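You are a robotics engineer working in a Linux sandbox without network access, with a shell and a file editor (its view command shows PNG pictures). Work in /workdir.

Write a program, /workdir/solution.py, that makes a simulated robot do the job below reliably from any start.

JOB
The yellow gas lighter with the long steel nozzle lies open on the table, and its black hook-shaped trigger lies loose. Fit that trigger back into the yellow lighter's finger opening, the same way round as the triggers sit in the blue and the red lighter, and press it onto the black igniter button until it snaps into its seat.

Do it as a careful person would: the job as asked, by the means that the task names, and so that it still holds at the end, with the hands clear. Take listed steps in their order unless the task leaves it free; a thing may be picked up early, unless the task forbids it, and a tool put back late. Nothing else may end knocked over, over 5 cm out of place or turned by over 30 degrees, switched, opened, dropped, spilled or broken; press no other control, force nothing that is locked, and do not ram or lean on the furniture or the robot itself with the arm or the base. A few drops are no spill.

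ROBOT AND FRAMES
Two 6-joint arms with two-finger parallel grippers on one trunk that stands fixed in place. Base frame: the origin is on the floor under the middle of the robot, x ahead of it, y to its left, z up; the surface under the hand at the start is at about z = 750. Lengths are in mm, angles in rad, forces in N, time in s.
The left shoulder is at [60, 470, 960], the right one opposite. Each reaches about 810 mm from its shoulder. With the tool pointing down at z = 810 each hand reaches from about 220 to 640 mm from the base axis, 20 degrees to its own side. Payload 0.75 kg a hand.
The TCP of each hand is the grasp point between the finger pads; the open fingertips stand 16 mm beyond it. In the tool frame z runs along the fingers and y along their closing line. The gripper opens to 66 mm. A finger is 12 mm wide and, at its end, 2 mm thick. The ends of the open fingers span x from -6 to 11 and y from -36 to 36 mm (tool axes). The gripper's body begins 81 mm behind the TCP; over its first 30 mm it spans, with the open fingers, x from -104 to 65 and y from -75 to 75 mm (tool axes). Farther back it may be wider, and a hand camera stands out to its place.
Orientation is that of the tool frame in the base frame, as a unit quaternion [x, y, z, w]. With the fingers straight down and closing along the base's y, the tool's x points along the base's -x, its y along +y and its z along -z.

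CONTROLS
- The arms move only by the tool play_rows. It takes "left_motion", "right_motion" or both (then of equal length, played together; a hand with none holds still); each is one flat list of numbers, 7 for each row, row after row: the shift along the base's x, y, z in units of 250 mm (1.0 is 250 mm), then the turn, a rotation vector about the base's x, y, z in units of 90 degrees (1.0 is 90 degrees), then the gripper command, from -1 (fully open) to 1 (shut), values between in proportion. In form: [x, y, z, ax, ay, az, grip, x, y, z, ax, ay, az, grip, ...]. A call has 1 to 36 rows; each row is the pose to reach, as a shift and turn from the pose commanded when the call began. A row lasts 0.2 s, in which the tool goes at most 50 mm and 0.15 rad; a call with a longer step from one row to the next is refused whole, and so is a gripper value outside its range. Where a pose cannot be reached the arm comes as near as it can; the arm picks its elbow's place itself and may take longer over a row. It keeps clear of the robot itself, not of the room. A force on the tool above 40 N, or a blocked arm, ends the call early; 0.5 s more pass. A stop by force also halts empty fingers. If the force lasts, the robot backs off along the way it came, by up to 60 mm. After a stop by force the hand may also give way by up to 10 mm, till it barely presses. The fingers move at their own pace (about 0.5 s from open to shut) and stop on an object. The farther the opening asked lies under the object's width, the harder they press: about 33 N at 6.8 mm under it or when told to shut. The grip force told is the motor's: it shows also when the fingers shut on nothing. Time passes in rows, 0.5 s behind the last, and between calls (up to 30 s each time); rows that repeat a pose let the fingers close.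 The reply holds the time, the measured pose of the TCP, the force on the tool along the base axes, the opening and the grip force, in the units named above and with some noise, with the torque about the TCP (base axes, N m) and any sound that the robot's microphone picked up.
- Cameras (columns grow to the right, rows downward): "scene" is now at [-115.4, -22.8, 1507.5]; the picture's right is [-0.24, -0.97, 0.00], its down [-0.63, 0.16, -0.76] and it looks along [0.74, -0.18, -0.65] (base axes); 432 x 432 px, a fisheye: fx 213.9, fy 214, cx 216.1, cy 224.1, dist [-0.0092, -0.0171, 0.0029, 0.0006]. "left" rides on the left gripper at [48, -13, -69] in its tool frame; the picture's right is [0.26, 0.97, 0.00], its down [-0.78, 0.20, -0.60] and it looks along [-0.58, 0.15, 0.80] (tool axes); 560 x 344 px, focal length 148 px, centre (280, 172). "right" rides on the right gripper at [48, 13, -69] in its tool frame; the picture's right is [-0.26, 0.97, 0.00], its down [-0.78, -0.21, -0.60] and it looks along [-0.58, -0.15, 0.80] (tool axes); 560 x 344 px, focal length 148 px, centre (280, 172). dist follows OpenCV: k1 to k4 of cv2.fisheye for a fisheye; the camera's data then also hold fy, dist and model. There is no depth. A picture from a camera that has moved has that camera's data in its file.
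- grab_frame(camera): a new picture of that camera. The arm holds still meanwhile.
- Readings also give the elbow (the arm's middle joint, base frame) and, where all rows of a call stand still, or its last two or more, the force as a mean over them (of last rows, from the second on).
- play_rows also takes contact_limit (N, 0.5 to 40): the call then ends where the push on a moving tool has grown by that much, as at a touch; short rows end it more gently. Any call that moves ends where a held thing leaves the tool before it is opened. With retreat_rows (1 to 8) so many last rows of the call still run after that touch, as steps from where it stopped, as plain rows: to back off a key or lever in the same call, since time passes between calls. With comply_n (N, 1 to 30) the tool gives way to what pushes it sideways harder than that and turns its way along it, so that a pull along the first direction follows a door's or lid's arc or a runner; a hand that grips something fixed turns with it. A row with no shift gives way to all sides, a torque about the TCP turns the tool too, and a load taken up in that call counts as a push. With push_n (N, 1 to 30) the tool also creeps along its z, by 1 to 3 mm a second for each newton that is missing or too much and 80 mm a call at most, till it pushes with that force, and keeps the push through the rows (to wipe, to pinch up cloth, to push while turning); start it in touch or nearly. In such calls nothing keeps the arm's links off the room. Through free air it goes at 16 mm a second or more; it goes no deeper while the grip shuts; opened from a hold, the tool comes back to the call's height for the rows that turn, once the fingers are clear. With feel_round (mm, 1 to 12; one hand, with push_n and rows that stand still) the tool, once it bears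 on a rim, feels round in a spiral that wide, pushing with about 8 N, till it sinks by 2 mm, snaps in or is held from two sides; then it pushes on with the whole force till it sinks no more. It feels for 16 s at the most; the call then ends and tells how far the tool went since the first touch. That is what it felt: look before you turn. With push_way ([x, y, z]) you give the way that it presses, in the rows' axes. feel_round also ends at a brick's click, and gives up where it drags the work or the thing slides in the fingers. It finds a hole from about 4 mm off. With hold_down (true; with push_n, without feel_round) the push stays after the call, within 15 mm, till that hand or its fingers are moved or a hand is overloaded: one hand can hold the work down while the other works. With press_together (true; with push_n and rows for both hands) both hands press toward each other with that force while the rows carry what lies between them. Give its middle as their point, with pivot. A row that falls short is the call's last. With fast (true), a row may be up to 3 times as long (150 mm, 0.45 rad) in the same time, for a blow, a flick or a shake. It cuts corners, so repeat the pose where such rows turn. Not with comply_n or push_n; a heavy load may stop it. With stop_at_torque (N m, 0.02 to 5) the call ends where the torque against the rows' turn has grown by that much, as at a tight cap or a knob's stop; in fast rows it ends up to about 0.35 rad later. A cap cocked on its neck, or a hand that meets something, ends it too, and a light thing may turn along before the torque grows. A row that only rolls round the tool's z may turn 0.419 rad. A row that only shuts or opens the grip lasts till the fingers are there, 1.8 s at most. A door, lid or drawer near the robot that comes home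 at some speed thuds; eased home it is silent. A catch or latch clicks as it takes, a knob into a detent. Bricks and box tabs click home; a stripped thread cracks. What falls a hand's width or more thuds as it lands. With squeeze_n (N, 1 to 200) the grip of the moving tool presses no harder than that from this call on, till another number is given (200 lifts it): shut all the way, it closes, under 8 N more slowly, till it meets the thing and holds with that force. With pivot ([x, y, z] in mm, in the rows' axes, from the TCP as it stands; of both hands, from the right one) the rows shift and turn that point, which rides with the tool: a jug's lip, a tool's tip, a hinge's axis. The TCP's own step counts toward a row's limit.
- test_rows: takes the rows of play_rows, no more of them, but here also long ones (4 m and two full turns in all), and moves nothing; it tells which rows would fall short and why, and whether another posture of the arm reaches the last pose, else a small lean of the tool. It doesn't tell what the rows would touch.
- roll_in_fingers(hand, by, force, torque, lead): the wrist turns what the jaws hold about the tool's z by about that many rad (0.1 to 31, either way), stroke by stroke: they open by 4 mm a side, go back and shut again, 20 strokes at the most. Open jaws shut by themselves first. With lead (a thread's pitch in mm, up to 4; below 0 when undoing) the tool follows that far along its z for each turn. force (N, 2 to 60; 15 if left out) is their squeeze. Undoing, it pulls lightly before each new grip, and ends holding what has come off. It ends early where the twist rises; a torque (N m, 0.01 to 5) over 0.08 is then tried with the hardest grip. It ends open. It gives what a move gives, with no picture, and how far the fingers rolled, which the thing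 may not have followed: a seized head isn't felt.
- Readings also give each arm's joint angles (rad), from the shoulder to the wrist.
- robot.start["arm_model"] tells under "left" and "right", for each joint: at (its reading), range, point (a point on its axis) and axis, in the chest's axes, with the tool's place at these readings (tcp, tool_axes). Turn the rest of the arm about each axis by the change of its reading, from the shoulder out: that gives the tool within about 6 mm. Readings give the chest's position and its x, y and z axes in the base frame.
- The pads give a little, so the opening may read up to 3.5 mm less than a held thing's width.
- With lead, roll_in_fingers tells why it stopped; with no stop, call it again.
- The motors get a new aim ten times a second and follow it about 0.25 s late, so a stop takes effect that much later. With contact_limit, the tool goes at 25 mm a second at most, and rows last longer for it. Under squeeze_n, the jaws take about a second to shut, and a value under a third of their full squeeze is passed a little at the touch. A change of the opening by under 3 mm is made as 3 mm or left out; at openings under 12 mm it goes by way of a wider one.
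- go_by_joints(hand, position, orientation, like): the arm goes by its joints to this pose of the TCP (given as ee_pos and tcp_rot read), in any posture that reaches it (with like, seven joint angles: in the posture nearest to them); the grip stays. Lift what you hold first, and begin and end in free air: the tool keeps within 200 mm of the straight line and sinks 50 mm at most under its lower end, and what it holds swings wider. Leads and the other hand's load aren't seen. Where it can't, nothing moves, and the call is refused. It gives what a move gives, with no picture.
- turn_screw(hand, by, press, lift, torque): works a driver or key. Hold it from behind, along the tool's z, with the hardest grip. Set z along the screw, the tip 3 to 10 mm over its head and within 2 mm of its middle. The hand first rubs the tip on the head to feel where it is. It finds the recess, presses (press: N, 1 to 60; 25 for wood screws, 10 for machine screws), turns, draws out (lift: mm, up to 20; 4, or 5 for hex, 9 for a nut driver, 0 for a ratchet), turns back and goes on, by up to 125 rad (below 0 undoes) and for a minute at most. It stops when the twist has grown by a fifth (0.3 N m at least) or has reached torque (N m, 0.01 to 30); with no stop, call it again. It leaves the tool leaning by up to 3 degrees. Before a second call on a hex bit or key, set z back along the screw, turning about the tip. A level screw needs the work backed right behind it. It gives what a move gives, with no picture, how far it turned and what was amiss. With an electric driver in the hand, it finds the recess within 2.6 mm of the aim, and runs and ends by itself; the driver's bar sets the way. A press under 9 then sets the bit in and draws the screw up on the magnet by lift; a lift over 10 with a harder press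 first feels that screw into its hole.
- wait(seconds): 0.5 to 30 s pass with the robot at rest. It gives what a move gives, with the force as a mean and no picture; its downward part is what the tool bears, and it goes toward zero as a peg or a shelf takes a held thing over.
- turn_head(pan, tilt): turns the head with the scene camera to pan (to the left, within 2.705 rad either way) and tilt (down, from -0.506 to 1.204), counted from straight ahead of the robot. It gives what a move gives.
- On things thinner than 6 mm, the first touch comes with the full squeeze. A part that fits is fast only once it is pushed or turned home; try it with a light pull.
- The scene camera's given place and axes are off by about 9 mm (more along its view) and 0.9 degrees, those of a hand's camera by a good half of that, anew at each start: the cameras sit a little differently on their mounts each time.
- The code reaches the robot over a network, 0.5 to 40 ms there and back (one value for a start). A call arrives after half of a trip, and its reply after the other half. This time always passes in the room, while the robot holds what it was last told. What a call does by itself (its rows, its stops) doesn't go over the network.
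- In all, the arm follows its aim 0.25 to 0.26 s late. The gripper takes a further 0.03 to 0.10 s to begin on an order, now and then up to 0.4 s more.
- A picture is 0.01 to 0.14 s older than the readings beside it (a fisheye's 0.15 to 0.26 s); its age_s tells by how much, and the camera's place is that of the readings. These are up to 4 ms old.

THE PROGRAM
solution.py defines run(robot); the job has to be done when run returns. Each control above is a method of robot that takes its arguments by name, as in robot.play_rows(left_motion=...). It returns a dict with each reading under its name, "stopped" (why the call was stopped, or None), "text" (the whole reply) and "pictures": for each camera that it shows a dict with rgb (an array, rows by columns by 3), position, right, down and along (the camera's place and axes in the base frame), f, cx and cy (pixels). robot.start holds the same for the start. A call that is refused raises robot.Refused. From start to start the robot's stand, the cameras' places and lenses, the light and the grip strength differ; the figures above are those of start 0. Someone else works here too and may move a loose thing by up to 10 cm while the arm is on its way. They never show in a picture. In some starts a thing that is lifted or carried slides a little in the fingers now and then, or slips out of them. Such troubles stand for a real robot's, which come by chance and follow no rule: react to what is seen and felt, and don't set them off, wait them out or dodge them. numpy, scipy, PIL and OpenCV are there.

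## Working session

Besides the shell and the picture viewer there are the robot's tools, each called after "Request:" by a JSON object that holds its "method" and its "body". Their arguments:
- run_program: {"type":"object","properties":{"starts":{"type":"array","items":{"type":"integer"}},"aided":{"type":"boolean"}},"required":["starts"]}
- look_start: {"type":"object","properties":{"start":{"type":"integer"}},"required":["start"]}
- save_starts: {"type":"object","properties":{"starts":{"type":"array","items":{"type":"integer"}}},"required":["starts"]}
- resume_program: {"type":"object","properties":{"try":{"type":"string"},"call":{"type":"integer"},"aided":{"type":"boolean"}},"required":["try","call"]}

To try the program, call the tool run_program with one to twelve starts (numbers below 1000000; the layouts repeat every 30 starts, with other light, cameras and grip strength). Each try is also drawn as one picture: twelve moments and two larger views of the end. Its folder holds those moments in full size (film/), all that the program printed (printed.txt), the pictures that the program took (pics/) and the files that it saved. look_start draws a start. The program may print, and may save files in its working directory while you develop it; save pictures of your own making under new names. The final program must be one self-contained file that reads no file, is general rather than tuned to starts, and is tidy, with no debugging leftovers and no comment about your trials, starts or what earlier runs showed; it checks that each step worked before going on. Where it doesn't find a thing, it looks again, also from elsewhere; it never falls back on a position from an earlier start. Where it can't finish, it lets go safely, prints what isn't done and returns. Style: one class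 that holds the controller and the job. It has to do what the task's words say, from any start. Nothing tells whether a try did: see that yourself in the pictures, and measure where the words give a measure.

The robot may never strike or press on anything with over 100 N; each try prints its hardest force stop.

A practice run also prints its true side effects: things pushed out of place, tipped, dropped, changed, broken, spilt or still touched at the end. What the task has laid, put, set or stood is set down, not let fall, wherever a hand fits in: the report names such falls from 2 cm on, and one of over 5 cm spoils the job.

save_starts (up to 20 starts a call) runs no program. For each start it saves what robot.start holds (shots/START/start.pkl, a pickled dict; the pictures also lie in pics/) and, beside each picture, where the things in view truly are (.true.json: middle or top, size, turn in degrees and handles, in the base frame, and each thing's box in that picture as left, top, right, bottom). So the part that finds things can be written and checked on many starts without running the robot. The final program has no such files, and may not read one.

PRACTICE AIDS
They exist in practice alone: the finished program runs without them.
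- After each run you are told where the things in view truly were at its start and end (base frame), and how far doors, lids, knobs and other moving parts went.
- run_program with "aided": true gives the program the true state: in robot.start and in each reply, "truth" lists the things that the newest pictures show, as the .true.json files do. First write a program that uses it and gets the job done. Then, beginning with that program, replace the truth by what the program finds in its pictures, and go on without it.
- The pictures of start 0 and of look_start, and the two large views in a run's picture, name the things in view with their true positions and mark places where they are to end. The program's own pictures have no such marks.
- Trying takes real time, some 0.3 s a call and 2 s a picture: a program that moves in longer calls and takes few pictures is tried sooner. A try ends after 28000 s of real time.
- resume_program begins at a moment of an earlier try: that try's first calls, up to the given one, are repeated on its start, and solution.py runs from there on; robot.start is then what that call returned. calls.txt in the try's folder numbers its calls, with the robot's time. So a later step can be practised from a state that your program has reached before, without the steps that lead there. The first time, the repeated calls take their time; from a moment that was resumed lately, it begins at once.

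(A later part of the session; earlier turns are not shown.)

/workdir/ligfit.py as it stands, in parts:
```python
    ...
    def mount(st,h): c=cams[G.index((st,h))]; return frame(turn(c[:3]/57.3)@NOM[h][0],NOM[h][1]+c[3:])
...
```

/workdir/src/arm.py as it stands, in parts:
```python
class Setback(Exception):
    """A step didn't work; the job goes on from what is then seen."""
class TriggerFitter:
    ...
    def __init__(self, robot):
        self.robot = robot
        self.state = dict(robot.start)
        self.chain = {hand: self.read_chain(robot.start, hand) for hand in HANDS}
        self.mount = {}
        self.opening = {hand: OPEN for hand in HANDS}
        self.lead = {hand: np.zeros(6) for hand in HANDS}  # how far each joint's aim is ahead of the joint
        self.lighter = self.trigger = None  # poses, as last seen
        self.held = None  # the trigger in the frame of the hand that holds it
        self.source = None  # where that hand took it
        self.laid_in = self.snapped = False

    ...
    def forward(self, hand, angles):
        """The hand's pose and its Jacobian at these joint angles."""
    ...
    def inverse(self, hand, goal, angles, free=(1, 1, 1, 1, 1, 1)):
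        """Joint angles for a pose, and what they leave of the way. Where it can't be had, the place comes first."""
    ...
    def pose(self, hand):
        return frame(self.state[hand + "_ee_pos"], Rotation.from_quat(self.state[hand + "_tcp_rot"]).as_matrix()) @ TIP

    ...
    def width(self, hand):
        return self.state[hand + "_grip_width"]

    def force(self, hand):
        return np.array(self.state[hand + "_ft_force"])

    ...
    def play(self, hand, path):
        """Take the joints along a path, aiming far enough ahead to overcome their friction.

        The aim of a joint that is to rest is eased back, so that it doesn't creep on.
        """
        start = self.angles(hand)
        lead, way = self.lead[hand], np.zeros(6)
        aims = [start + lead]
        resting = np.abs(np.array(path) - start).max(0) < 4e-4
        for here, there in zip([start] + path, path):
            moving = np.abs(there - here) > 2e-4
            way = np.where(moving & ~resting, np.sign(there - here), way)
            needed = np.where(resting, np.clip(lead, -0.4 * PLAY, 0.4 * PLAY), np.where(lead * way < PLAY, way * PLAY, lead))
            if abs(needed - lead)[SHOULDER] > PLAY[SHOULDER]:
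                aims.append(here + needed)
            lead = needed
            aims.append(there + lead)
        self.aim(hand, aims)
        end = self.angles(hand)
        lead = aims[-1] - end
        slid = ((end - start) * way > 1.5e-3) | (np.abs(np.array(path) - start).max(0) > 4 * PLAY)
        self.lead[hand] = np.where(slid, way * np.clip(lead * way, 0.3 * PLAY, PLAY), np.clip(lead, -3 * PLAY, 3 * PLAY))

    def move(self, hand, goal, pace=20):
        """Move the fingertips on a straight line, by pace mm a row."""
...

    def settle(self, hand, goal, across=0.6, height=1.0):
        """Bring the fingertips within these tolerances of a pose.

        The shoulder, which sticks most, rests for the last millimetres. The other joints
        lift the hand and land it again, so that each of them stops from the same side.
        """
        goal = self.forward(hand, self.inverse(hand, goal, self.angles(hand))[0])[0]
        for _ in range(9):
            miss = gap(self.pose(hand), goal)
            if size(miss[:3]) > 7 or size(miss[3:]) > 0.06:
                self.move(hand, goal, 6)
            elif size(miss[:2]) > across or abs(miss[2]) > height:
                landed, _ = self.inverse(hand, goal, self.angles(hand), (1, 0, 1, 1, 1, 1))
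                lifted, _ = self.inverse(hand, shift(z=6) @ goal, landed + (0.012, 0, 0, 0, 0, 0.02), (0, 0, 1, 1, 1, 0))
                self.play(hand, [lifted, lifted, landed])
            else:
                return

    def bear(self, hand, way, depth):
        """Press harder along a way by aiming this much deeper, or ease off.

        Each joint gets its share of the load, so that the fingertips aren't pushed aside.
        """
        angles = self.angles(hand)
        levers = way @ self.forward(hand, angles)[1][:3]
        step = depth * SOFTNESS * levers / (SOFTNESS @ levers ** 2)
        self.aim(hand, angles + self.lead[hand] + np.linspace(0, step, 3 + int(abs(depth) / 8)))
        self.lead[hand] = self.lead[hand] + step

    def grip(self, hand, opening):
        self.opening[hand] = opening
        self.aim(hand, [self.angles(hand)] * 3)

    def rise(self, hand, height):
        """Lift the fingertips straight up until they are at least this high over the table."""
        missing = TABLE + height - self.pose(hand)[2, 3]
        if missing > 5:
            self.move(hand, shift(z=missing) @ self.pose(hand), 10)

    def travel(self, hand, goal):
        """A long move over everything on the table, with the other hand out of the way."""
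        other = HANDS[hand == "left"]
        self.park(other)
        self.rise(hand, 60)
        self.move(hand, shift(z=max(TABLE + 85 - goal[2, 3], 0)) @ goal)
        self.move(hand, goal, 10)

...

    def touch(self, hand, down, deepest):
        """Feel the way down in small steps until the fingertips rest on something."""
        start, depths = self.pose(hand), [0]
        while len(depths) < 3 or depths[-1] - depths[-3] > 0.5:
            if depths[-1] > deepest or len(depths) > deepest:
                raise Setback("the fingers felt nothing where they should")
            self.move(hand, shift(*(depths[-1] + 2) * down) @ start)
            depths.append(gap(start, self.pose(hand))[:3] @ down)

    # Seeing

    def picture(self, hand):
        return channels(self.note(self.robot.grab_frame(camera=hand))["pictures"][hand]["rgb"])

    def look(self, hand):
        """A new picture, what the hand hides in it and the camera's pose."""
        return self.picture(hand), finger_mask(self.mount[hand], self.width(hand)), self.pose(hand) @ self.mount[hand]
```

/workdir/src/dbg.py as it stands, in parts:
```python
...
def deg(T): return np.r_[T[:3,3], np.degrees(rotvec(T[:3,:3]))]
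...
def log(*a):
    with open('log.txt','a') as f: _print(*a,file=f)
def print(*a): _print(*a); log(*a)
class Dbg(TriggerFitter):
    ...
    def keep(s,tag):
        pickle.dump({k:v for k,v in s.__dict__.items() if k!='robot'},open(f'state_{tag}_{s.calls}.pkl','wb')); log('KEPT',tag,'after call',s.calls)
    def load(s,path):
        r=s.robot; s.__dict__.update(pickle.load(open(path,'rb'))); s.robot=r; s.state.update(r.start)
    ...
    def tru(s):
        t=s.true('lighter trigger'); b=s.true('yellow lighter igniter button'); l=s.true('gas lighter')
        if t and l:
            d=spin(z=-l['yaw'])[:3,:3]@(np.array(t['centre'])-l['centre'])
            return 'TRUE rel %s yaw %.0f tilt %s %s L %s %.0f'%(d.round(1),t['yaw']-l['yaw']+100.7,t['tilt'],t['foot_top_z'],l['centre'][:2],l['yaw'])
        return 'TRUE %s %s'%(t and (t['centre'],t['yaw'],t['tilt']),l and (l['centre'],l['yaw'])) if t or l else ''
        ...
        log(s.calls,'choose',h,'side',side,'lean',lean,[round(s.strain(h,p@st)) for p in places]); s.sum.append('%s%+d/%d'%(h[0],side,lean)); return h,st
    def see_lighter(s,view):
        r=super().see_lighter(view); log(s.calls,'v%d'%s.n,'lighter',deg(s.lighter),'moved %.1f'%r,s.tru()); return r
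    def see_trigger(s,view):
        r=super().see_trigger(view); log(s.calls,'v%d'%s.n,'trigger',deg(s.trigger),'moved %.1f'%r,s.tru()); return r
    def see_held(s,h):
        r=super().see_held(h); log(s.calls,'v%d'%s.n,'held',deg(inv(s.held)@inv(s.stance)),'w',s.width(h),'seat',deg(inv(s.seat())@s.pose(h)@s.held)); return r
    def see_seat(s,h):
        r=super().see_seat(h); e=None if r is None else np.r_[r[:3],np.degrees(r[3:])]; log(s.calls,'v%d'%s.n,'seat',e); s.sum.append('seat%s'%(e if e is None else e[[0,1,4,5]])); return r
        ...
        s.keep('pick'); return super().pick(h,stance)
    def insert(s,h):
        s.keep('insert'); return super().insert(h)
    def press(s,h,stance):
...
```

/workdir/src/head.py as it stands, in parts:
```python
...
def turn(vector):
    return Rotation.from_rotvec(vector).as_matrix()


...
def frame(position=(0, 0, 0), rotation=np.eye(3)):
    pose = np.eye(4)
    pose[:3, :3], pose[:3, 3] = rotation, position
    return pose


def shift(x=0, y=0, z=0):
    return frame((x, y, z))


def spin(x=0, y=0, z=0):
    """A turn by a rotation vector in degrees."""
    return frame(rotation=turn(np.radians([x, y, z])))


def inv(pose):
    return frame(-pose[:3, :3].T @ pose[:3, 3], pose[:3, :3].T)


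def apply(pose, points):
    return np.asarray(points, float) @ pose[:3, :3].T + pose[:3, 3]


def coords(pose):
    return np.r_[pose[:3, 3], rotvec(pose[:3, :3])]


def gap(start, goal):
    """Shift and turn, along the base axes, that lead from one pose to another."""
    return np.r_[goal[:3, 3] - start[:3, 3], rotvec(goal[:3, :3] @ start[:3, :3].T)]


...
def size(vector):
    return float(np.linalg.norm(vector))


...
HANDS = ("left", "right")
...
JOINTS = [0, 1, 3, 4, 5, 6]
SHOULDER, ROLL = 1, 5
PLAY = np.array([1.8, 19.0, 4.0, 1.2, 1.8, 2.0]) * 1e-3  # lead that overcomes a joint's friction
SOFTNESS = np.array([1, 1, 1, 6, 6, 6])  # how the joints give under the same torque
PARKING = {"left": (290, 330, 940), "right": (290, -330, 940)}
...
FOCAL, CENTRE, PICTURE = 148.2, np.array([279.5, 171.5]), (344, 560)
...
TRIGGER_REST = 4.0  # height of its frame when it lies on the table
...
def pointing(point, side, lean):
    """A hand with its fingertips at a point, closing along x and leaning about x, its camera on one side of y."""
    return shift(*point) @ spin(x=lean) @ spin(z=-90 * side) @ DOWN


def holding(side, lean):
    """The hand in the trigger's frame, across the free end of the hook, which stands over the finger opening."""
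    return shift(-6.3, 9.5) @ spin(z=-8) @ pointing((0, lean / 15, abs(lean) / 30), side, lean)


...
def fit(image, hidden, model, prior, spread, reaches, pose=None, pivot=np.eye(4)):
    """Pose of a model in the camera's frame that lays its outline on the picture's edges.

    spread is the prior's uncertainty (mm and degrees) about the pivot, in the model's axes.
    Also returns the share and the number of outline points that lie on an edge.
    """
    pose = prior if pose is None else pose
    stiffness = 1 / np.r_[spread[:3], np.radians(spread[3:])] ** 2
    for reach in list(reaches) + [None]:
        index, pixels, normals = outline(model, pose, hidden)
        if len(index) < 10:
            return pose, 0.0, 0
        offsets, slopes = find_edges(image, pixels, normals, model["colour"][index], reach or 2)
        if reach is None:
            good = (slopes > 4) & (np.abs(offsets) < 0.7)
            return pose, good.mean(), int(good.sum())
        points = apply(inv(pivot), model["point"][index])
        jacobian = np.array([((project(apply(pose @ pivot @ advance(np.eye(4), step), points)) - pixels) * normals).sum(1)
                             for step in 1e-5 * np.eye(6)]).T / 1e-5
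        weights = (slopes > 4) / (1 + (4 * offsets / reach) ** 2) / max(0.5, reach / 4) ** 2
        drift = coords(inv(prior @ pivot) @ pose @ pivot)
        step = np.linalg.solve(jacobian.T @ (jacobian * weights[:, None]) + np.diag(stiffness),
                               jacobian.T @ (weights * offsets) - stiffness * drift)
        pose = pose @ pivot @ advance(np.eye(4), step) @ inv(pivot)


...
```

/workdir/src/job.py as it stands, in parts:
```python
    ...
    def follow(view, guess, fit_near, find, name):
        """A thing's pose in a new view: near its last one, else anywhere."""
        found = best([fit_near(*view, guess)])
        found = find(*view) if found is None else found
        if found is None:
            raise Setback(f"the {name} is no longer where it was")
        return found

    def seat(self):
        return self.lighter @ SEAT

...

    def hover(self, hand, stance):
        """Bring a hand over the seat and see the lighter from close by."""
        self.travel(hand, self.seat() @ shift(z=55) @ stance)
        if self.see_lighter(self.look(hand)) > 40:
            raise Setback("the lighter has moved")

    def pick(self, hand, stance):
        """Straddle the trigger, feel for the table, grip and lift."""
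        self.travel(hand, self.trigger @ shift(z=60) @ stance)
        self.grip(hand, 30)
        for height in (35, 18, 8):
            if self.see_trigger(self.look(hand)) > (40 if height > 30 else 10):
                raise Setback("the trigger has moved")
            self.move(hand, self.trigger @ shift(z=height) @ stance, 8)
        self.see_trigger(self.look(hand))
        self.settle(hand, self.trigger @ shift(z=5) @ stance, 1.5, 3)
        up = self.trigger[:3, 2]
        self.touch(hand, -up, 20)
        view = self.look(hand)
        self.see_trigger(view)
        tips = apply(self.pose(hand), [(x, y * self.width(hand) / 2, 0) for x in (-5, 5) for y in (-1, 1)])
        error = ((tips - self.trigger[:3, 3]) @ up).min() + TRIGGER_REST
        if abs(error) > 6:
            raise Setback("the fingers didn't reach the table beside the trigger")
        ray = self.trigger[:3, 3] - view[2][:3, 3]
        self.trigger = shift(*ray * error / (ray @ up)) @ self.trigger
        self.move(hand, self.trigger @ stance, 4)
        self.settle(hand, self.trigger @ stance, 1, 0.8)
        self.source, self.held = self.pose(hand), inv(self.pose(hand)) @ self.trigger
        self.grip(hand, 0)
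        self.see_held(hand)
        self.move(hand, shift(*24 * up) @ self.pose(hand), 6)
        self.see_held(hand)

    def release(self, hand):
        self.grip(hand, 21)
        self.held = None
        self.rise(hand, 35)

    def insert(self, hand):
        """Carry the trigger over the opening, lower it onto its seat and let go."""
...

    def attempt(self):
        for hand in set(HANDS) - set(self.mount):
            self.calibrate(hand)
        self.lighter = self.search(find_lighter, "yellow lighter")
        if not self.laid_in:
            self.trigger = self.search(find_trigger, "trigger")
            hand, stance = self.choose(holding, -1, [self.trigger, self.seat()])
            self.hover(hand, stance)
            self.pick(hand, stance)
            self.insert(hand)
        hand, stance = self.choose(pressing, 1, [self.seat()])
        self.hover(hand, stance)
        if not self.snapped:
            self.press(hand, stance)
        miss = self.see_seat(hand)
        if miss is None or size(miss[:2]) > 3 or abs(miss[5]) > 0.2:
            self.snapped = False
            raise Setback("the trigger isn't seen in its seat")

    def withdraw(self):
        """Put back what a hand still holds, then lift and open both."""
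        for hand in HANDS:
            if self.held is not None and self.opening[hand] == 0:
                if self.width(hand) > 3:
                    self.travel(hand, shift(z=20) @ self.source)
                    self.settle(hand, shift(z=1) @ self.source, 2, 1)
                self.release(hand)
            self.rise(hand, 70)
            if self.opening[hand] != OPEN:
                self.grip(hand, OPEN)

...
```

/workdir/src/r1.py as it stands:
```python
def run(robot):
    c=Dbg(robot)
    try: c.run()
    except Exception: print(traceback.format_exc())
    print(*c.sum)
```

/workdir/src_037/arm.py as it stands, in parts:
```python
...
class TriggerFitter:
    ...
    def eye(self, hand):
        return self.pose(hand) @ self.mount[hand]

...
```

View /workdir/v/a.png

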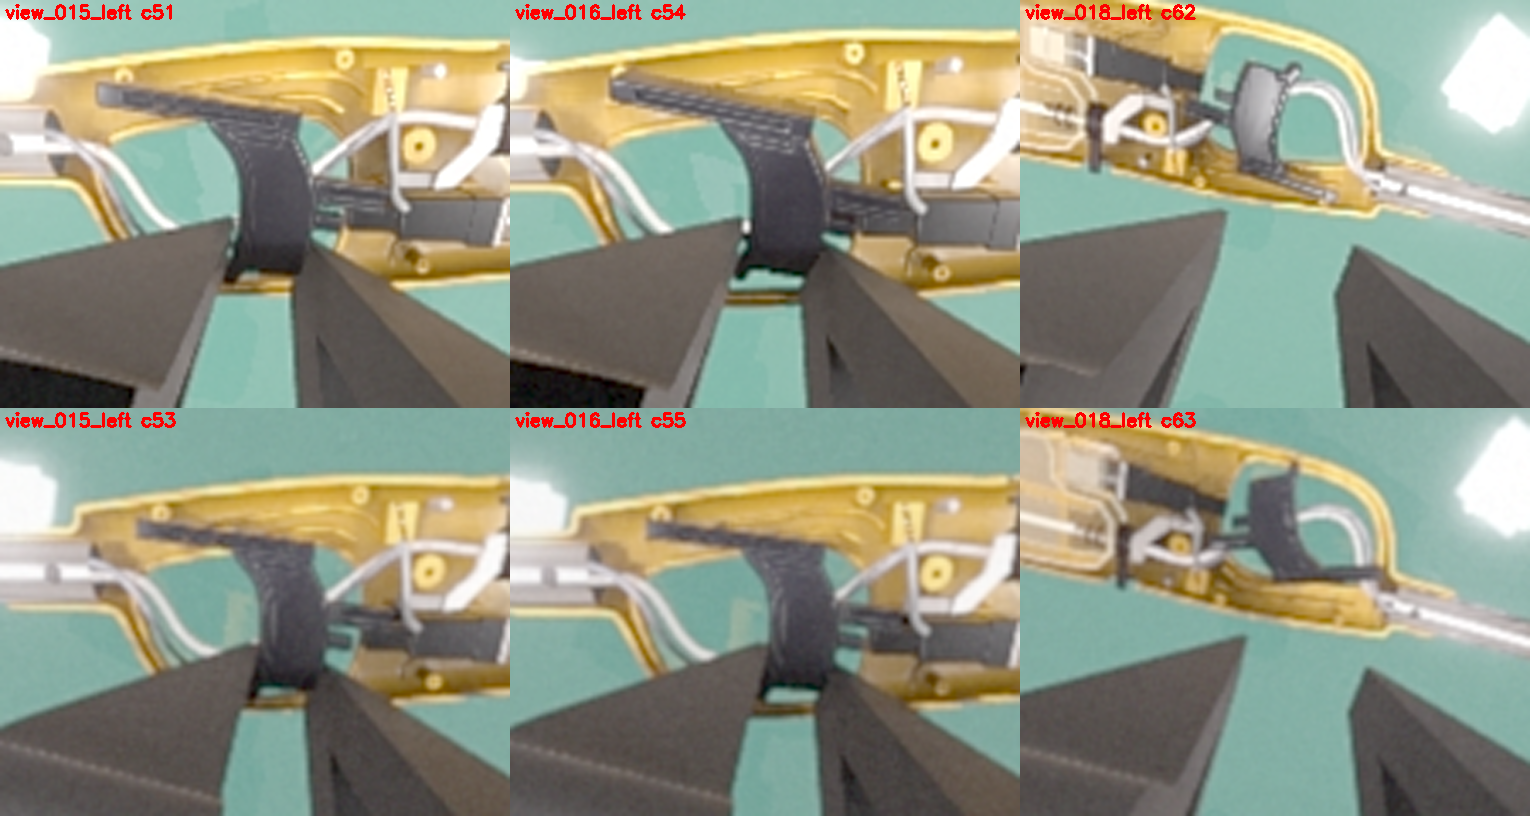

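```bash
cd /workdir; cat > t17.py <<'E'
import pickle,glob,sys,numpy as np
np.set_printoptions(precision=1,suppress=True,linewidth=220)
PLAY=np.array([1.8,19,4,1.2,1.8,2])
for run in sorted(glob.glob(f'runs/{sys.argv[1]}*')):
    P=pickle.load(open(run+'/plays.pkl','rb'))
    for h in ('left','right'):
        rev=[[] for _ in range(6)]; same=[[] for _ in range(6)]
        for p in P:
            if p['hand']!=h: continue
            path=np.vstack([p['q0'],p['path']]); d=np.diff(path,axis=0)*1e3; want=(path[-1]-p['q0'])*1e3; got=(p['q1']-p['q0'])*1e3
            if np.abs(want).max()>160: continue
            for j in range(6):
                w=np.sign(want[j])
                if abs(want[j])<12 or (d[:,j]*w<-.2).any(): continue
                l=p['lead'][j]*1e3*w
                (rev if l<-.25*PLAY[j] else same)[j].append((want[j]-got[j])*w if (l<-.25*PLAY[j] or l>.25*PLAY[j]) and (j!=1 or abs(l)>15) else np.nan)
        f=lambda a:' '.join('%5.1f±%4.1f(%2d)'%(np.nanmean(x),np.nanstd(x),np.isfinite(x).sum()) if np.isfinite(x).sum() else '      -       ' for x in a)
        if len(rev[1])>2: print(run[5:],h[0],'rev ',f(rev)); print(' '*12,'same',f(same))
E
python3 t17.py 044 2>/dev/null
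```

```text
044_start2 l rev        -          2.6± 2.4(16)   5.7± 6.6( 8)   1.9± 2.0( 8)   4.0± 4.8(17)   3.1± 5.4( 9)
             same   1.6± 1.5( 7)   3.9± 2.0( 5)  -3.2± 3.5(12)   0.9± 3.8(13)  -1.5± 5.4(15)  -1.4± 3.8(11)
044_start3 l rev    4.5± 1.7( 5)   8.0± 4.1( 6)   4.5± 8.9(22)   4.3± 5.3(20)   3.0± 6.1(31)   5.8± 7.0(27)
             same   0.1± 1.4( 5)   2.9± 5.2(14)  -4.7±10.0(15)   0.7± 5.6(18)  -1.4± 6.8(25)  -1.7± 5.4(16)
044_start3 r rev        -         11.3± 2.9( 6)   3.2± 8.4(10)   1.9± 3.6(10)   2.5± 4.9(20)   1.6± 5.1(13)
             same  -1.7± 0.0( 1)   2.5± 4.8(17)  -8.1± 3.9(12)  -0.4± 3.0( 6)  -1.9± 5.5(24)  -5.5± 5.4(10)
044_start4 l rev    2.2± 0.3( 2)   9.0± 0.0( 2)   5.4± 4.1( 5)   3.1± 2.6( 3)   2.1± 4.7( 7)   6.5± 3.0( 2)
             same   8.0± 0.0( 1)   1.0± 1.3( 4)  -0.2± 5.9( 8)   1.0± 3.3( 4)  -1.2± 5.4(10)   3.4± 0.0( 1)
044_start5 r rev        -         12.5± 6.6( 4)   5.7± 7.9( 8)   2.3± 1.8( 3)  -0.9± 6.5( 9)   3.3± 5.0( 4)
             same  -0.1± 2.2( 4)   4.0± 3.0(12)  -2.7± 7.8(10)   0.2± 2.5( 8)  -1.3± 4.1(17)  -3.3± 3.7( 4)
044_start6 l rev   -0.5± 0.0( 1)   9.2± 0.0( 1)   6.0± 9.9( 4)   2.5± 2.1( 3)  10.4± 7.0( 6)   4.3± 2.1( 2)
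             same  -1.2± 0.7( 2)   2.3± 5.2( 6)   1.7± 5.1(13)  -1.0± 1.3( 4)  -1.9± 4.5(12)   1.8± 3.3( 6)
044_start7 l rev    2.4± 1.6( 2)  -1.3±13.1( 2)   4.0± 7.2(14)   5.0± 1.8( 3)   4.3± 5.3(21)   2.9± 4.6( 7)
             same  -0.5± 3.0( 8)   6.0± 2.3( 2)  -5.0± 8.9(14)   3.6± 2.5( 7)  -7.9± 5.4( 4)  -2.9± 4.3( 8)
044_start7 r rev        -         18.2± 4.1( 3)   0.7±20.6( 8)   5.7± 3.9( 4)   1.8±10.9(14)   4.9± 5.1( 5)
             same   0.3± 2.8( 6)   0.6± 3.5(13)  -5.3± 7.4(23)   1.1± 3.4( 5)  -3.6± 3.5(13)  -1.9± 4.9(17)
```

```bash
cd /workdir; rm -rf src_044; cp -r src src_044; python3 - <<'E'
import re
h=open('src/head.py').read()
h=h.replace('PLAY = np.array([1.8, 19.0, 4.0, 1.2, 1.8, 2.0]) * 1e-3','PLAY = np.array([2.8, 23.0, 6.0, 2.6, 3.2, 3.8]) * 1e-3')
h=h.replace('SHOULDER, ROLL = 1, 5\n','SHOULDER, ROLL = 1, 5\nWITHOUT_SHOULDER = (1, 0, 1, 1, 1, 1)\n')
h=h.replace('''            good = (slopes > 4) & (np.abs(offsets) < 0.7)
''','''            depths = apply(pose, model["point"][index])[:, 2]
            good = (slopes > 4) & (np.abs(offsets) < 0.7 * np.clip(FOCAL / depths, 1, 1.6))
''')
h=h.replace('return shift(-6.3, 9.5) @ spin(z=-8) @ pointing((0, lean / 15, abs(lean) / 30), side, lean)','return shift(-6.2, 10.3) @ spin(z=-8) @ pointing((0, lean / 15, abs(lean) / 15 - 1.5), side, lean)')
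open('src/head.py','w').write(h)

a=open('src/arm.py').read()
a=a.replace('''        lead = aims[-1] - end
        slid = ((end - start) * way > 1.5e-3) | (np.abs(np.array(path) - start).max(0) > 4 * PLAY)
        self.lead[hand] = np.where(slid, way * np.clip(lead * way, 0.3 * PLAY, PLAY), np.clip(lead, -3 * PLAY, 3 * PLAY))
''','''        slid = ((end - start) * way > 1.5e-3) | (np.abs(np.array(path) - start).max(0) > 3 * PLAY)
        self.lead[hand] = np.where(slid, way * PLAY, np.clip(aims[-1] - end, -3 * PLAY, 3 * PLAY))
''')
i=a.index('    def settle('); j=a.index('    def bear(')
a=a[:i]+'''    def creep(self, hand, offset):
        """Shift the fingertips a little, slowly. The shoulder, which sticks most, rests; the hand tips instead."""
        first = self.angles(hand)
        last, _ = self.inverse(hand, shift(*offset) @ self.pose(hand), first, WITHOUT_SHOULDER)
        self.play(hand, list(np.linspace(first, last, 2 + int(size(offset) / 3))[1:]))

    def raised(self, hand, angles, height):
        """Angles that lift the fingertips, with every joint but the shoulder clearly turned."""
        goal = shift(z=height) @ self.forward(hand, angles)[0]
        return self.inverse(hand, goal, angles + (0.014, 0, 0, 0, 0, 0.025), (0, 0, 1, 1, 1, 0))[0]

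    def poise(self, hand, goal, height):
        """Stop above a pose, with the shoulder already as that pose needs it."""
        angles, _ = self.inverse(hand, goal, self.angles(hand))
        self.move(hand, self.forward(hand, self.raised(hand, angles, height))[0], 6)

    def land(self, hand, locate, across, height):
        """Come down on a pose, which locate gives from a new picture, until it is met within these tolerances.

        Each time the hand first lifts a little, so that its joints stop slowly and from the same side.
        """
        goal = locate()
        for slack in np.linspace(1, 1.5, 8):
            landed, _ = self.inverse(hand, goal, self.angles(hand), WITHOUT_SHOULDER)
            lifted = self.raised(hand, landed, 10)
            self.play(hand, [lifted, *np.linspace(lifted, landed, 5)])
            goal = locate()
            miss = gap(self.pose(hand), goal)[:3]
            if size(miss[:2]) < across * slack and abs(miss[2]) < height * slack:
                return
            goal = shift(*-np.clip(0.4 * miss, -0.8, 0.8)) @ goal
        raise Setback(f"the {hand} hand doesn't come to rest where it should")

'''+a[j:]
i=a.index('    def touch('); j=a.index('    # Seeing')
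a=a[:i]+'''    def touch(self, hand, down, expected):
        """Set the fingertips lightly on something that is expected this far below them."""
        for depth in (expected + 6, 6, 6):
            start = self.pose(hand)
            self.creep(hand, depth * down)
            short = depth - gap(start, self.pose(hand))[:3] @ down
            if short > 4:
                return
        raise Setback("the fingers felt nothing where they should")

'''+a[j:]
a=a.replace("        self.mount = {}\n","        self.mount = {}\n        self.stretch = {hand: 1.0 for hand in HANDS}  # the trigger's true distance from a camera over the seen one\n")
open('src/arm.py','w').write(a)
E
grep -n "def touch" -A12 src/arm.py
```

```text
212:    def touch(self, hand, down, expected):
213-        """Set the fingertips lightly on something that is expected this far below them."""
214-        for depth in (expected + 6, 6, 6):
215-            start = self.pose(hand)
216-            self.creep(hand, depth * down)
217-            short = depth - gap(start, self.pose(hand))[:3] @ down
218-            if short > 4:
219-                return
220-        raise Setback("the fingers felt nothing where they should")
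221-
222-    # Seeing
223-
224-    def picture(self, hand):
```

```bash
cd /workdir; python3 - <<'E'
a=open('src/arm.py').read()
i=a.index('    def touch('); j=a.index('    # Seeing')
a=a[:i]+'''    def touch(self, hand, down, expected):
        """Set the fingertips lightly on something that is expected this far below them."""
        start, first = self.pose(hand), self.angles(hand)
        lead = self.lead[hand]
        for depth in expected + np.array([6, 10, 14]):
            aim = self.inverse(hand, shift(*depth * down) @ start, first, WITHOUT_SHOULDER)[0] + lead
            self.aim(hand, np.linspace(self.angles(hand) + self.lead[hand], aim, 6))
            self.lead[hand] = aim - self.angles(hand)
            if depth - gap(start, self.pose(hand))[:3] @ down > 4.5:
                return
        raise Setback("the fingers felt nothing where they should")

'''+a[j:]
open('src/arm.py','w').write(a)

j=open('src/job.py').read()
a_=j.index('    def see_trigger('); b_=j.index('    def see_held(')
j=j[:a_]+'''    def see_trigger(self, hand, limit):
        """Update the loose trigger's pose, which may have moved by this much."""
        view = self.look(hand)
        before, self.trigger = self.trigger, self.follow(view, self.trigger, fit_trigger, find_trigger, "trigger")
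        self.trigger[:3, 3] += (self.stretch[hand] - 1) * gap(view[2], self.trigger)[:3]
        if size(gap(before, self.trigger)[:3]) > limit:
            raise Setback("the trigger has moved")
        return self.trigger

'''+j[b_:]
a_=j.index('    def see_lighter('); b_=j.index('    def see_trigger(')
j=j[:a_]+'''    def see_lighter(self, view, limit=12):
        """Update the lighter's pose and return its seat, which may have moved by this much."""
        before, self.lighter = self.seat(), self.follow(view, self.lighter, fit_lighter, find_lighter, "lighter")
        if size(gap(before, self.seat())[:3]) > limit:
            raise Setback("the lighter has moved")
        return self.seat()

'''+j[b_:]
a_=j.index('    def hover('); b_=j.index('    def attempt(')
j=j[:a_]+'''    def hover(self, hand, stance):
        """Bring a hand over the seat and see the lighter from close by."""
        self.travel(hand, self.seat() @ shift(z=55) @ stance)
        self.see_lighter(self.look(hand), 40)

    def feel_table(self, hand):
        """Rest the fingertips on the table beside the trigger, and learn from that how far away it truly is."""
        def clearance():
            tips = apply(self.pose(hand), [(x, y * self.width(hand) / 2, 0) for x in (-5, 5) for y in (-1, 1)])
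            return apply(inv(self.trigger), tips)[:, 2].min() + TRIGGER_REST

        self.touch(hand, -self.trigger[:3, 2], clearance())
        self.see_trigger(hand, 6)
        if abs(clearance()) > 6:
            raise Setback("the fingers didn't reach the table beside the trigger")
        self.stretch[hand] *= 1 - clearance() / (inv(self.trigger) @ self.pose(hand) @ self.mount[hand])[2, 3]

    def pick(self, hand, stance):
        """Straddle the trigger's hook, grip it and lift it."""
        self.travel(hand, self.trigger @ shift(z=60) @ stance)
        self.grip(hand, 30)
        self.move(hand, self.see_trigger(hand, 40) @ shift(z=35) @ stance, 8)
        self.poise(hand, self.see_trigger(hand, 12) @ stance, 20)
        self.land(hand, lambda: self.see_trigger(hand, 8) @ shift(z=7) @ stance, 2.2, 3)
        self.feel_table(hand)
        self.land(hand, lambda: self.see_trigger(hand, 8) @ stance, 1.1, 1.1)
        self.source, self.held = self.pose(hand), inv(self.pose(hand)) @ self.trigger
        self.grip(hand, 0)
        self.see_held(hand)
        self.creep(hand, (0, 0, 12))
        self.rise(hand, 32)
        self.see_held(hand)

    def release(self, hand):
        self.grip(hand, 20)
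        self.held = None
        self.creep(hand, (0, 0, 14))

    def insert(self, hand, stance):
        """Carry the trigger over the opening, set it down on its seat and let go."""
        def goal(seat, height):
            slant = coords(stance @ self.held)
            if size(slant[3:5]) > 0.25:
                raise Setback("the trigger has tipped in the fingers")
            level = frame(self.held[:3, 3], stance[:3, :3].T @ turn((0, 0, slant[5])))
            return seat @ self.offset @ shift(z=height) @ inv(level)

        def locate(height, limit=12):
            return goal(self.see_lighter(self.see_held(hand), limit), height)

        self.move(hand, goal(self.seat(), 26), 10)
        self.poise(hand, locate(6, 30), 16)
        self.land(hand, lambda: locate(9), 1, 1.5)
        self.creep(hand, gap(self.pose(hand), goal(self.seat(), 5.5))[2] * np.array([0, 0, 1]))
        self.release(hand)
        self.laid_in = True

    def press(self, hand, stance):
        """Press on the trigger with shut fingers, harder and harder, until it snaps in."""
        miss = self.see_seat(hand)
        if miss is None or size(miss[:2]) > 4 or abs(miss[5]) > 0.25:
            self.laid_in = False
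            raise Setback("the trigger doesn't lie on its seat")
        self.grip(hand, 0)
        self.move(hand, self.seat() @ shift(z=30) @ stance, 8)
        self.poise(hand, self.see_lighter(self.look(hand)) @ stance, 18)
        self.land(hand, lambda: self.see_lighter(self.look(hand)) @ shift(z=6) @ stance, 1.2, 2)
        down, depth = -self.lighter[:3, 2], 0
        self.creep(hand, down * (apply(inv(self.seat()), (self.pose(hand) @ inv(stance))[:3, 3])[2] - 1))
        try:
            while not self.snapped and depth < 60 and self.force(hand) @ -down < 34:
                self.bear(hand, down, 4)
                depth += 4
            self.bear(hand, down, -depth)
        except Setback as error:
            print(f"Setback: {error}")
        self.creep(hand, (0, 0, 14))
        self.rise(hand, 50)
        self.grip(hand, 40)
        if not self.snapped:
            raise Setback("the trigger didn't snap in")

'''+j[b_:]
j=j.replace("            self.insert(hand)\n","            self.insert(hand, stance)\n")
j=j.replace('''                    self.settle(hand, shift(z=1) @ self.source, 2, 1)
''','''                    self.land(hand, lambda: self.source, 3, 2)
''')
open('src/job.py','w').write(j)

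d=open('src/dbg.py').read()
a_=d.index('    def see_lighter('); b_=d.index('    def see_held(')
d=d[:a_]+'''    offset=np.eye(4)
    def see_lighter(s,view,*a):
        b=s.seat()
        try: return super().see_lighter(view,*a)
        finally: log(s.calls,'v%d'%s.n,'lighter',deg(s.lighter),'moved %.1f'%size(gap(b,s.seat())[:3]),s.tru())
    def see_trigger(s,h,*a):
        b=s.trigger.copy()
        try: return super().see_trigger(h,*a)
        finally: log(s.calls,'v%d'%s.n,'trigger',deg(s.trigger),'moved %.1f'%size(gap(b,s.trigger)[:3]),'hand',deg(inv(s.trigger)@s.pose(h)@inv(s.stance)),s.tru())
'''+d[b_:]
d=d.replace('''    def insert(s,h):
        s.keep('insert'); return super().insert(h)''','''    def insert(s,h,stance):
        s.keep('insert'); return super().insert(h,stance)
    def release(s,h):
        s.keep('release'); e=None if s.held is None else deg(inv(s.seat())@s.pose(h)@s.held); log(s.calls,'release at',e); s.sum.append('rel%s'%e[:3]); super().release(h); s.look(h); log(s.calls,'v%d'%s.n,'released',s.tru())
    def feel_table(s,h):
        super().feel_table(h); log(s.calls,'stretch %.3f'%s.stretch[h])''')
a_=d.index('    def settle('); b_=d.index('    def touch(')
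d=d[:a_]+'''    def land(s,h,loc,*a):
        E=[]
        def f():
            g=loc(); E.append(gap(g,s.pose(h))); return g
        try: return super().land(h,f,*a)
        finally: log(s.calls,'  land',*[e[:3] for e in E[1:]],np.degrees(E[-1][3:]) if E else ''); s.sum.append('L%d'%(len(E)-1))
    def creep(s,h,o):
        p=s.pose(h); super().creep(h,o); log(s.calls,'  creep',np.array(o),'got',gap(p,s.pose(h))[:3])
'''+d[b_:]
open('src/dbg.py','w').write(d)
E
./mk.sh head.py arm.py job.py dbg.py r1.py
```

```text
(no output)
```

Request:
{"method": "run_program", "body": {"starts": [2,3,7,9], "aided": true}}

```text
start 2: the program ran to its end; ended at 99 s after 76 calls; force stops 0; side effects: none; picture: runs/046_start2/film.png
truly, at the start (base frame, mm): yellow lighter igniter button middle [327.0, 111.0, 759.0], slid to -0.0 (shut 0.0, open 4.0); ignition wire middle [355.0, 108.0, 761.0]; lighter trigger middle [435.0, 13.0, 754.0], turned -90.0 degrees; gas hose middle [348.0, 105.0, 756.0]; gas lighter middle [381.0, 105.0, 757.0], turned 0.0 degrees; yellow lighter gas lever middle [316.0, 101.0, 761.0], slid to -0.0 (shut 0.0, open 4.0); yellow lighter flame lever middle [307.0, 88.0, 759.0], turned to 0.0 degrees (shut -14.0, open 14.0); lighter cover middle [598.0, 184.0, 755.0], turned 58.0 degrees; tape roll middle [622.0, 345.0, 763.0], turned -70.0 degrees; small screwdriver middle [625.0, -7.0, 758.0], turned 51.0 degrees; lighter cover middle [575.0, -243.0, 764.0], turned 3.0 degrees; tweezers middle [555.0, 476.0, 754.0], turned -8.0 degrees; tweezer arm middle [550.0, 481.0, 754.0], turned to -0.0 degrees (shut 0.0, open 4.0); lighter trigger middle [598.0, -239.0, 759.0], turned -90.0 degrees; gas lighter middle [631.0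, -240.0, 757.0], turned 3.0 degrees; lace mat middle [650.0, 100.0, 750.0], its own corners [[526.0, 273.0, 750.0], [526.0, -73.0, 750.0], [774.0, -74.0, 750.0], [774.0, 273.0, 750.0]], 100% lying open
truly, at the end (base frame, mm): yellow lighter igniter button middle [326.0, 112.0, 759.0], slid to -0.0 (shut 0.0, open 4.0); yellow lighter gas lever middle [315.0, 102.0, 761.0], slid to -0.0 (shut 0.0, open 4.0); lighter trigger middle [349.0, 107.0, 759.0], turned -108.0 degrees; ignition wire middle [354.0, 107.0, 757.0]; gas hose middle [347.0, 105.0, 756.0]; gas lighter middle [380.0, 105.0, 757.0], turned 0.0 degrees; yellow lighter flame lever middle [306.0, 89.0, 759.0], turned to 0.0 degrees (shut -14.0, open 14.0); lighter cover middle [585.0, -317.0, 764.0], turned -4.0 degrees; lighter cover middle [575.0, -243.0, 764.0], turned 3.0 degrees; gas lighter middle [642.0, -320.0, 757.0], turned -4.0 degrees; gas lighter middle [631.0, -240.0, 757.0], turned 3.0 degrees; candle snuffer middle [536.0, -517.0, 766.0], turned -78.0 degrees; tape roll middle [622.0, 345.0, 763.0], turned -70.0 degrees; lighter cover middle [598.0, 184.0, 755.0], turned 58.0 degrees; lighter collar middle [656.0, -328.0, 759.0], turned -2.0 degrees; lighter collar middle [647.0, -246.0, 759.0], turned 5.0 degrees
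truly, parts that move: yellow lighter igniter button slides from 0 (shut) to 4 (open) mm: -0 at the start, -0 to 0.1 on the way, -0 at the end; yellow lighter gas lever slides from 0 (shut) to 4 (open) mm: -0 at the start, -0 to -0 on the way, -0 at the end; yellow lighter flame lever turns from -14 (shut) to 14 (open) degrees: 0 at the start, 0 to 0 on the way, 0 at the end; tweezer arm turns from 0 (shut) to 4 (open) degrees: -0 at the start, -0 to -0 on the way, -0 at the end
The trigger has snapped into its seat.
l-1/-5 L1 L4 L1 rel[ 0.1 -0.5  6.4] l+1/0 seat[-0.   0.1 14.2  5.2] L1 snap@66 press24/24N seat[-0.1 -0.4 -0.3  1.2]

start 3: the program ran to its end; ended at 109 s after 82 calls; force stops 0; side effects: none; picture: runs/046_start3/film.png
truly, at the start (base frame, mm): yellow lighter igniter button middle [327.0, 61.0, 759.0], slid to -0.0 (shut 0.0, open 4.0); lighter trigger middle [435.0, -37.0, 754.0], turned -90.0 degrees; yellow lighter flame lever middle [307.0, 38.0, 759.0], turned to 0.0 degrees (shut -14.0, open 14.0); yellow lighter gas lever middle [316.0, 51.0, 761.0], slid to -0.0 (shut 0.0, open 4.0); gas lighter middle [381.0, 55.0, 757.0], turned 0.0 degrees; ignition wire middle [355.0, 58.0, 761.0]; gas hose middle [348.0, 55.0, 756.0]; small screwdriver middle [625.0, -57.0, 758.0], turned 51.0 degrees; lighter cover middle [575.0, -293.0, 764.0], turned 3.0 degrees; lighter cover middle [598.0, 134.0, 755.0], turned 58.0 degrees; gas lighter middle [631.0, -290.0, 757.0], turned 3.0 degrees; tape roll middle [622.0, 295.0, 763.0], turned -70.0 degrees; tweezers middle [555.0, 426.0, 754.0], turned -8.0 degrees; lighter cover middle [585.0, -367.0, 764.0], turned -4.0 degrees; lighter collar middle [690.0, -66.0, 759.0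], turned -174.0 degrees; lace mat middle [650.0, 50.0, 750.0], its own corners [[526.0, 223.0, 750.0], [526.0, -123.0, 750.0], [774.0, -124.0, 750.0], [774.0, 223.0, 750.0]], 100% lying open
truly, at the end (base frame, mm): yellow lighter igniter button middle [326.0, 63.0, 759.0], slid to -0.0 (shut 0.0, open 4.0); lighter cover middle [575.0, -293.0, 764.0], turned 3.0 degrees; yellow lighter gas lever middle [315.0, 53.0, 761.0], slid to -0.0 (shut 0.0, open 4.0); lighter trigger middle [349.0, 58.0, 759.0], turned -107.0 degrees; ignition wire middle [353.0, 59.0, 757.0]; gas hose middle [346.0, 56.0, 756.0]; gas lighter middle [380.0, 57.0, 757.0], turned 0.0 degrees; lighter cover middle [585.0, -367.0, 764.0], turned -4.0 degrees; yellow lighter flame lever middle [306.0, 40.0, 759.0], turned to 0.0 degrees (shut -14.0, open 14.0); gas lighter middle [631.0, -290.0, 757.0], turned 3.0 degrees; pliers middle [548.0, 512.0, 758.0], turned -22.0 degrees; gas lighter middle [641.0, -370.0, 757.0], turned -4.0 degrees; tape roll middle [622.0, 295.0, 763.0], turned -70.0 degrees; candle snuffer middle [536.0, -567.0, 766.0], turned -78.0 degrees; lighter cover middle [598.0, 134.0, 755.0], turned 58.0 degrees; small screwdriver middle [625.0, -57.0, 758.0], turned 51.0 degrees
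truly, parts that move: yellow lighter igniter button slides from 0 (shut) to 4 (open) mm: -0 at the start, -0 to 0.2 on the way, -0 at the end; yellow lighter flame lever turns from -14 (shut) to 14 (open) degrees: 0 at the start, 0 to 0 on the way, 0 at the end; yellow lighter gas lever slides from 0 (shut) to 4 (open) mm: -0 at the start, -0 to -0 on the way, -0 at the end
The trigger has snapped into its seat.
l-1/-20 L2 L3 L2 rel[-1.1 -0.7  5.5] l+1/0 seat[-0.2  0.5 18.1 -0.4] L2 snap@72 press32/20N seat[-0.3 -0.1  1.2  2.2]

start 7: the program ran to its end; ended at 351 s after 303 calls; force stops 8, the hardest at 40 N; side effects: none; picture: runs/046_start7/film.png
truly, at the start (base frame, mm): lighter trigger middle [435.0, -37.0, 754.0], turned -90.0 degrees; ignition wire middle [355.0, 58.0, 761.0]; gas hose middle [348.0, 55.0, 756.0]; gas lighter middle [381.0, 55.0, 757.0], turned 0.0 degrees; yellow lighter gas lever middle [316.0, 51.0, 761.0], slid to -0.0 (shut 0.0, open 4.0); yellow lighter flame lever middle [307.0, 38.0, 759.0], turned to 0.0 degrees (shut -14.0, open 14.0); lighter cover middle [575.0, -293.0, 764.0], turned 3.0 degrees; small screwdriver middle [625.0, -57.0, 758.0], turned 51.0 degrees; gas lighter middle [631.0, -290.0, 757.0], turned 3.0 degrees; lighter trigger middle [598.0, -289.0, 759.0], turned -90.0 degrees; lighter cover middle [598.0, 134.0, 755.0], turned 58.0 degrees; lighter cover middle [585.0, -367.0, 764.0], turned -4.0 degrees; lighter collar middle [647.0, -296.0, 759.0], turned 5.0 degrees; tape roll middle [622.0, 295.0, 763.0], turned -70.0 degrees; lighter trigger middle [608.0, -365.0, 759.0], turned -90.0 degrees; gas lighter middle [641.0, -370.0, 757.0], turned -4.0 degrees
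truly, at the end (base frame, mm): yellow lighter igniter button middle [321.0, 64.0, 759.0], slid to -0.0 (shut 0.0, open 4.0); lighter trigger middle [342.0, 59.0, 761.0], turned -109.0 degrees; yellow lighter gas lever middle [310.0, 54.0, 761.0], slid to -0.0 (shut 0.0, open 4.0); ignition wire middle [349.0, 60.0, 758.0]; lighter cover middle [575.0, -293.0, 764.0], turned 3.0 degrees; gas hose middle [342.0, 57.0, 756.0]; gas lighter middle [376.0, 58.0, 757.0], turned 1.0 degrees; lighter cover middle [585.0, -367.0, 764.0], turned -4.0 degrees; yellow lighter flame lever middle [301.0, 40.0, 759.0], turned to 0.0 degrees (shut -14.0, open 14.0); gas lighter middle [631.0, -290.0, 757.0], turned 3.0 degrees; pliers middle [548.0, 512.0, 758.0], turned -22.0 degrees; gas lighter middle [641.0, -370.0, 757.0], turned -4.0 degrees; tape roll middle [622.0, 295.0, 763.0], turned -70.0 degrees; candle snuffer middle [536.0, -567.0, 766.0], turned -78.0 degrees; lighter cover middle [598.0, 134.0, 755.0], turned 58.0 degrees; small screwdriver middle [625.0, -57.0, 758.0], turned 51.0 degrees
truly, parts that move: yellow lighter gas lever slides from 0 (shut) to 4 (open) mm: -0 at the start, -0 to -0 on the way, -0 at the end; yellow lighter flame lever turns from -14 (shut) to 14 (open) degrees: 0 at the start, 0 to 0 on the way, 0 at the end; yellow lighter igniter button slides from 0 (shut) to 4 (open) mm: -0 at the start, -0 to -0 on the way, -0 at the end
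Setback: the left arm was stopped in row 3 (left hand): the force on the tool passed its limit at 40 N (the readings are from after the stop); the commanded pose is now the measured one
Setback: the trigger didn't snap in
Setback: the left arm was stopped in row 3 (left hand): the force on the tool passed its limit at 40 N (the readings are from after the stop); the commanded pose is now the measured one
Setback: the trigger didn't snap in
Setback: the left arm was stopped in row 3 (left hand): the force on the tool passed its limit at 40 N (the readings are from after the stop); the commanded pose is now the measured one
Setback: the trigger didn't snap in
Setback: the left arm was stopped in row 3 (left hand): the force on the tool passed its limit at 40 N (the readings are from after the stop); the commanded pose is now the measured one
Setback: the trigger didn't snap in
Setback: the left arm was stopped in row 3 (left hand): the force on the tool passed its limit at 40 N (the readings are from after the stop); the commanded pose is now the measured one
Setback: the trigger didn't snap in
Setback: the left arm was stopped in row 3 (left hand): the force on the tool passed its limit at 40 N (the readings are from after the stop); the commanded pose is now the measured one
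Setback: the trigger didn't snap in
Setback: the left arm was stopped in row 3 (left hand): the force on the tool passed its limit at 40 N (the readings are from after the stop); the commanded pose is now the measured one
Setback: the trigger didn't snap in
Setback: the left arm was stopped in row 3 (left hand): the force on the tool passed its limit at 40 N (the readings are from after the stop); the commanded pose is now the measured one
Setback: the trigger didn't snap in
The trigger isn't fitted: the trigger didn't snap in
r-1/15 L1 L2 L5 rel[-0.4  0.3  5.4] l+1/0 seat[-2.8 -1.5  9.   1.9] L2 STOP@84 l+1/0 seat[-2.4 -1.5  4.5  0.7] L2 STOP@116 l+1/0 seat[-2.8 -1.1  6.6  1.7] L1 STOP@144 l+1/0 seat[-2.8 -0.6  8.1  1.8] L1 STOP@173 l+1/0 seat[-2.7 -0.5  7.5  1. ] L1 STOP@201 l+1/0 seat[-2.6 -0.5  7.8  0.7] L2 STOP@233 l+1/0 seat[-2.6 -0.4  7.9 -0.1] L1 STOP@262 l+1/0 seat[-2.4 -0.5  9.3  0.8] L3 STOP@295

start 9: the program ran to its end; ended at 118 s after 83 calls; force stops 0; side effects: none; picture: runs/046_start9/film.png
truly, at the start (base frame, mm): yellow lighter igniter button middle [327.0, 11.0, 759.0], slid to -0.0 (shut 0.0, open 4.0); lighter trigger middle [435.0, -87.0, 754.0], turned -90.0 degrees; ignition wire middle [355.0, 8.0, 761.0]; yellow lighter gas lever middle [316.0, 1.0, 761.0], slid to -0.0 (shut 0.0, open 4.0); gas hose middle [348.0, 5.0, 756.0]; gas lighter middle [381.0, 5.0, 757.0], turned 0.0 degrees; yellow lighter flame lever middle [307.0, -12.0, 759.0], turned to 0.0 degrees (shut -14.0, open 14.0); lighter cover middle [575.0, -343.0, 764.0], turned 3.0 degrees; gas lighter middle [631.0, -340.0, 757.0], turned 3.0 degrees; lighter trigger middle [598.0, -339.0, 759.0], turned -90.0 degrees; small screwdriver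 middle [625.0, -107.0, 758.0], turned 51.0 degrees; lighter cover middle [585.0, -417.0, 764.0], turned -4.0 degrees; gas lighter middle [641.0, -420.0, 757.0], turned -4.0 degrees; lighter cover middle [598.0, 84.0, 755.0], turned 58.0 degrees; lighter collar middle [646.0, -346.0, 759.0], turned 5.0 degrees; lighter collar middle [690.0, -116.0, 759.0], turned -174.0 degrees
truly, at the end (base frame, mm): yellow lighter igniter button middle [327.0, 12.0, 759.0], slid to -0.0 (shut 0.0, open 4.0); lighter cover middle [575.0, -343.0, 764.0], turned 3.0 degrees; lighter cover middle [585.0, -417.0, 764.0], turned -4.0 degrees; gas lighter middle [631.0, -340.0, 757.0], turned 3.0 degrees; gas lighter middle [641.0, -420.0, 757.0], turned -4.0 degrees; yellow lighter flame lever middle [306.0, -11.0, 759.0], turned to 0.0 degrees (shut -14.0, open 14.0); yellow lighter gas lever middle [315.0, 2.0, 761.0], slid to -0.0 (shut 0.0, open 4.0); lighter trigger middle [349.0, 7.0, 759.0], turned -108.0 degrees; ignition wire middle [354.0, 8.0, 757.0]; gas hose middle [347.0, 5.0, 756.0]; gas lighter middle [381.0, 6.0, 757.0], turned 0.0 degrees; tape roll middle [622.0, 245.0, 763.0], turned -70.0 degrees; small screwdriver middle [625.0, -107.0, 758.0], turned 51.0 degrees; candle snuffer middle [536.0, -617.0, 766.0], turned -78.0 degrees; lighter cover middle [598.0, 84.0, 755.0], turned 58.0 degrees; tape tile middle [685.0, 325.0, 751.0], turned -82.0 degrees
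truly, parts that move: yellow lighter igniter button slides from 0 (shut) to 4 (open) mm: -0 at the start, -0 to 0.1 on the way, -0 at the end; yellow lighter gas lever slides from 0 (shut) to 4 (open) mm: -0 at the start, -0 to -0 on the way, -0 at the end; yellow lighter flame lever turns from -14 (shut) to 14 (open) degrees: 0 at the start, 0 to 0 on the way, 0 at the end
The trigger has snapped into its seat.
r-1/5 L1 L3 L1 rel[0.4 0.6 7.2] l+1/0 seat[ 0.3  0.6 11.2  0. ] L2 snap@72 press44/23N seat[-0.  -0.3  1.3  1.6]
```

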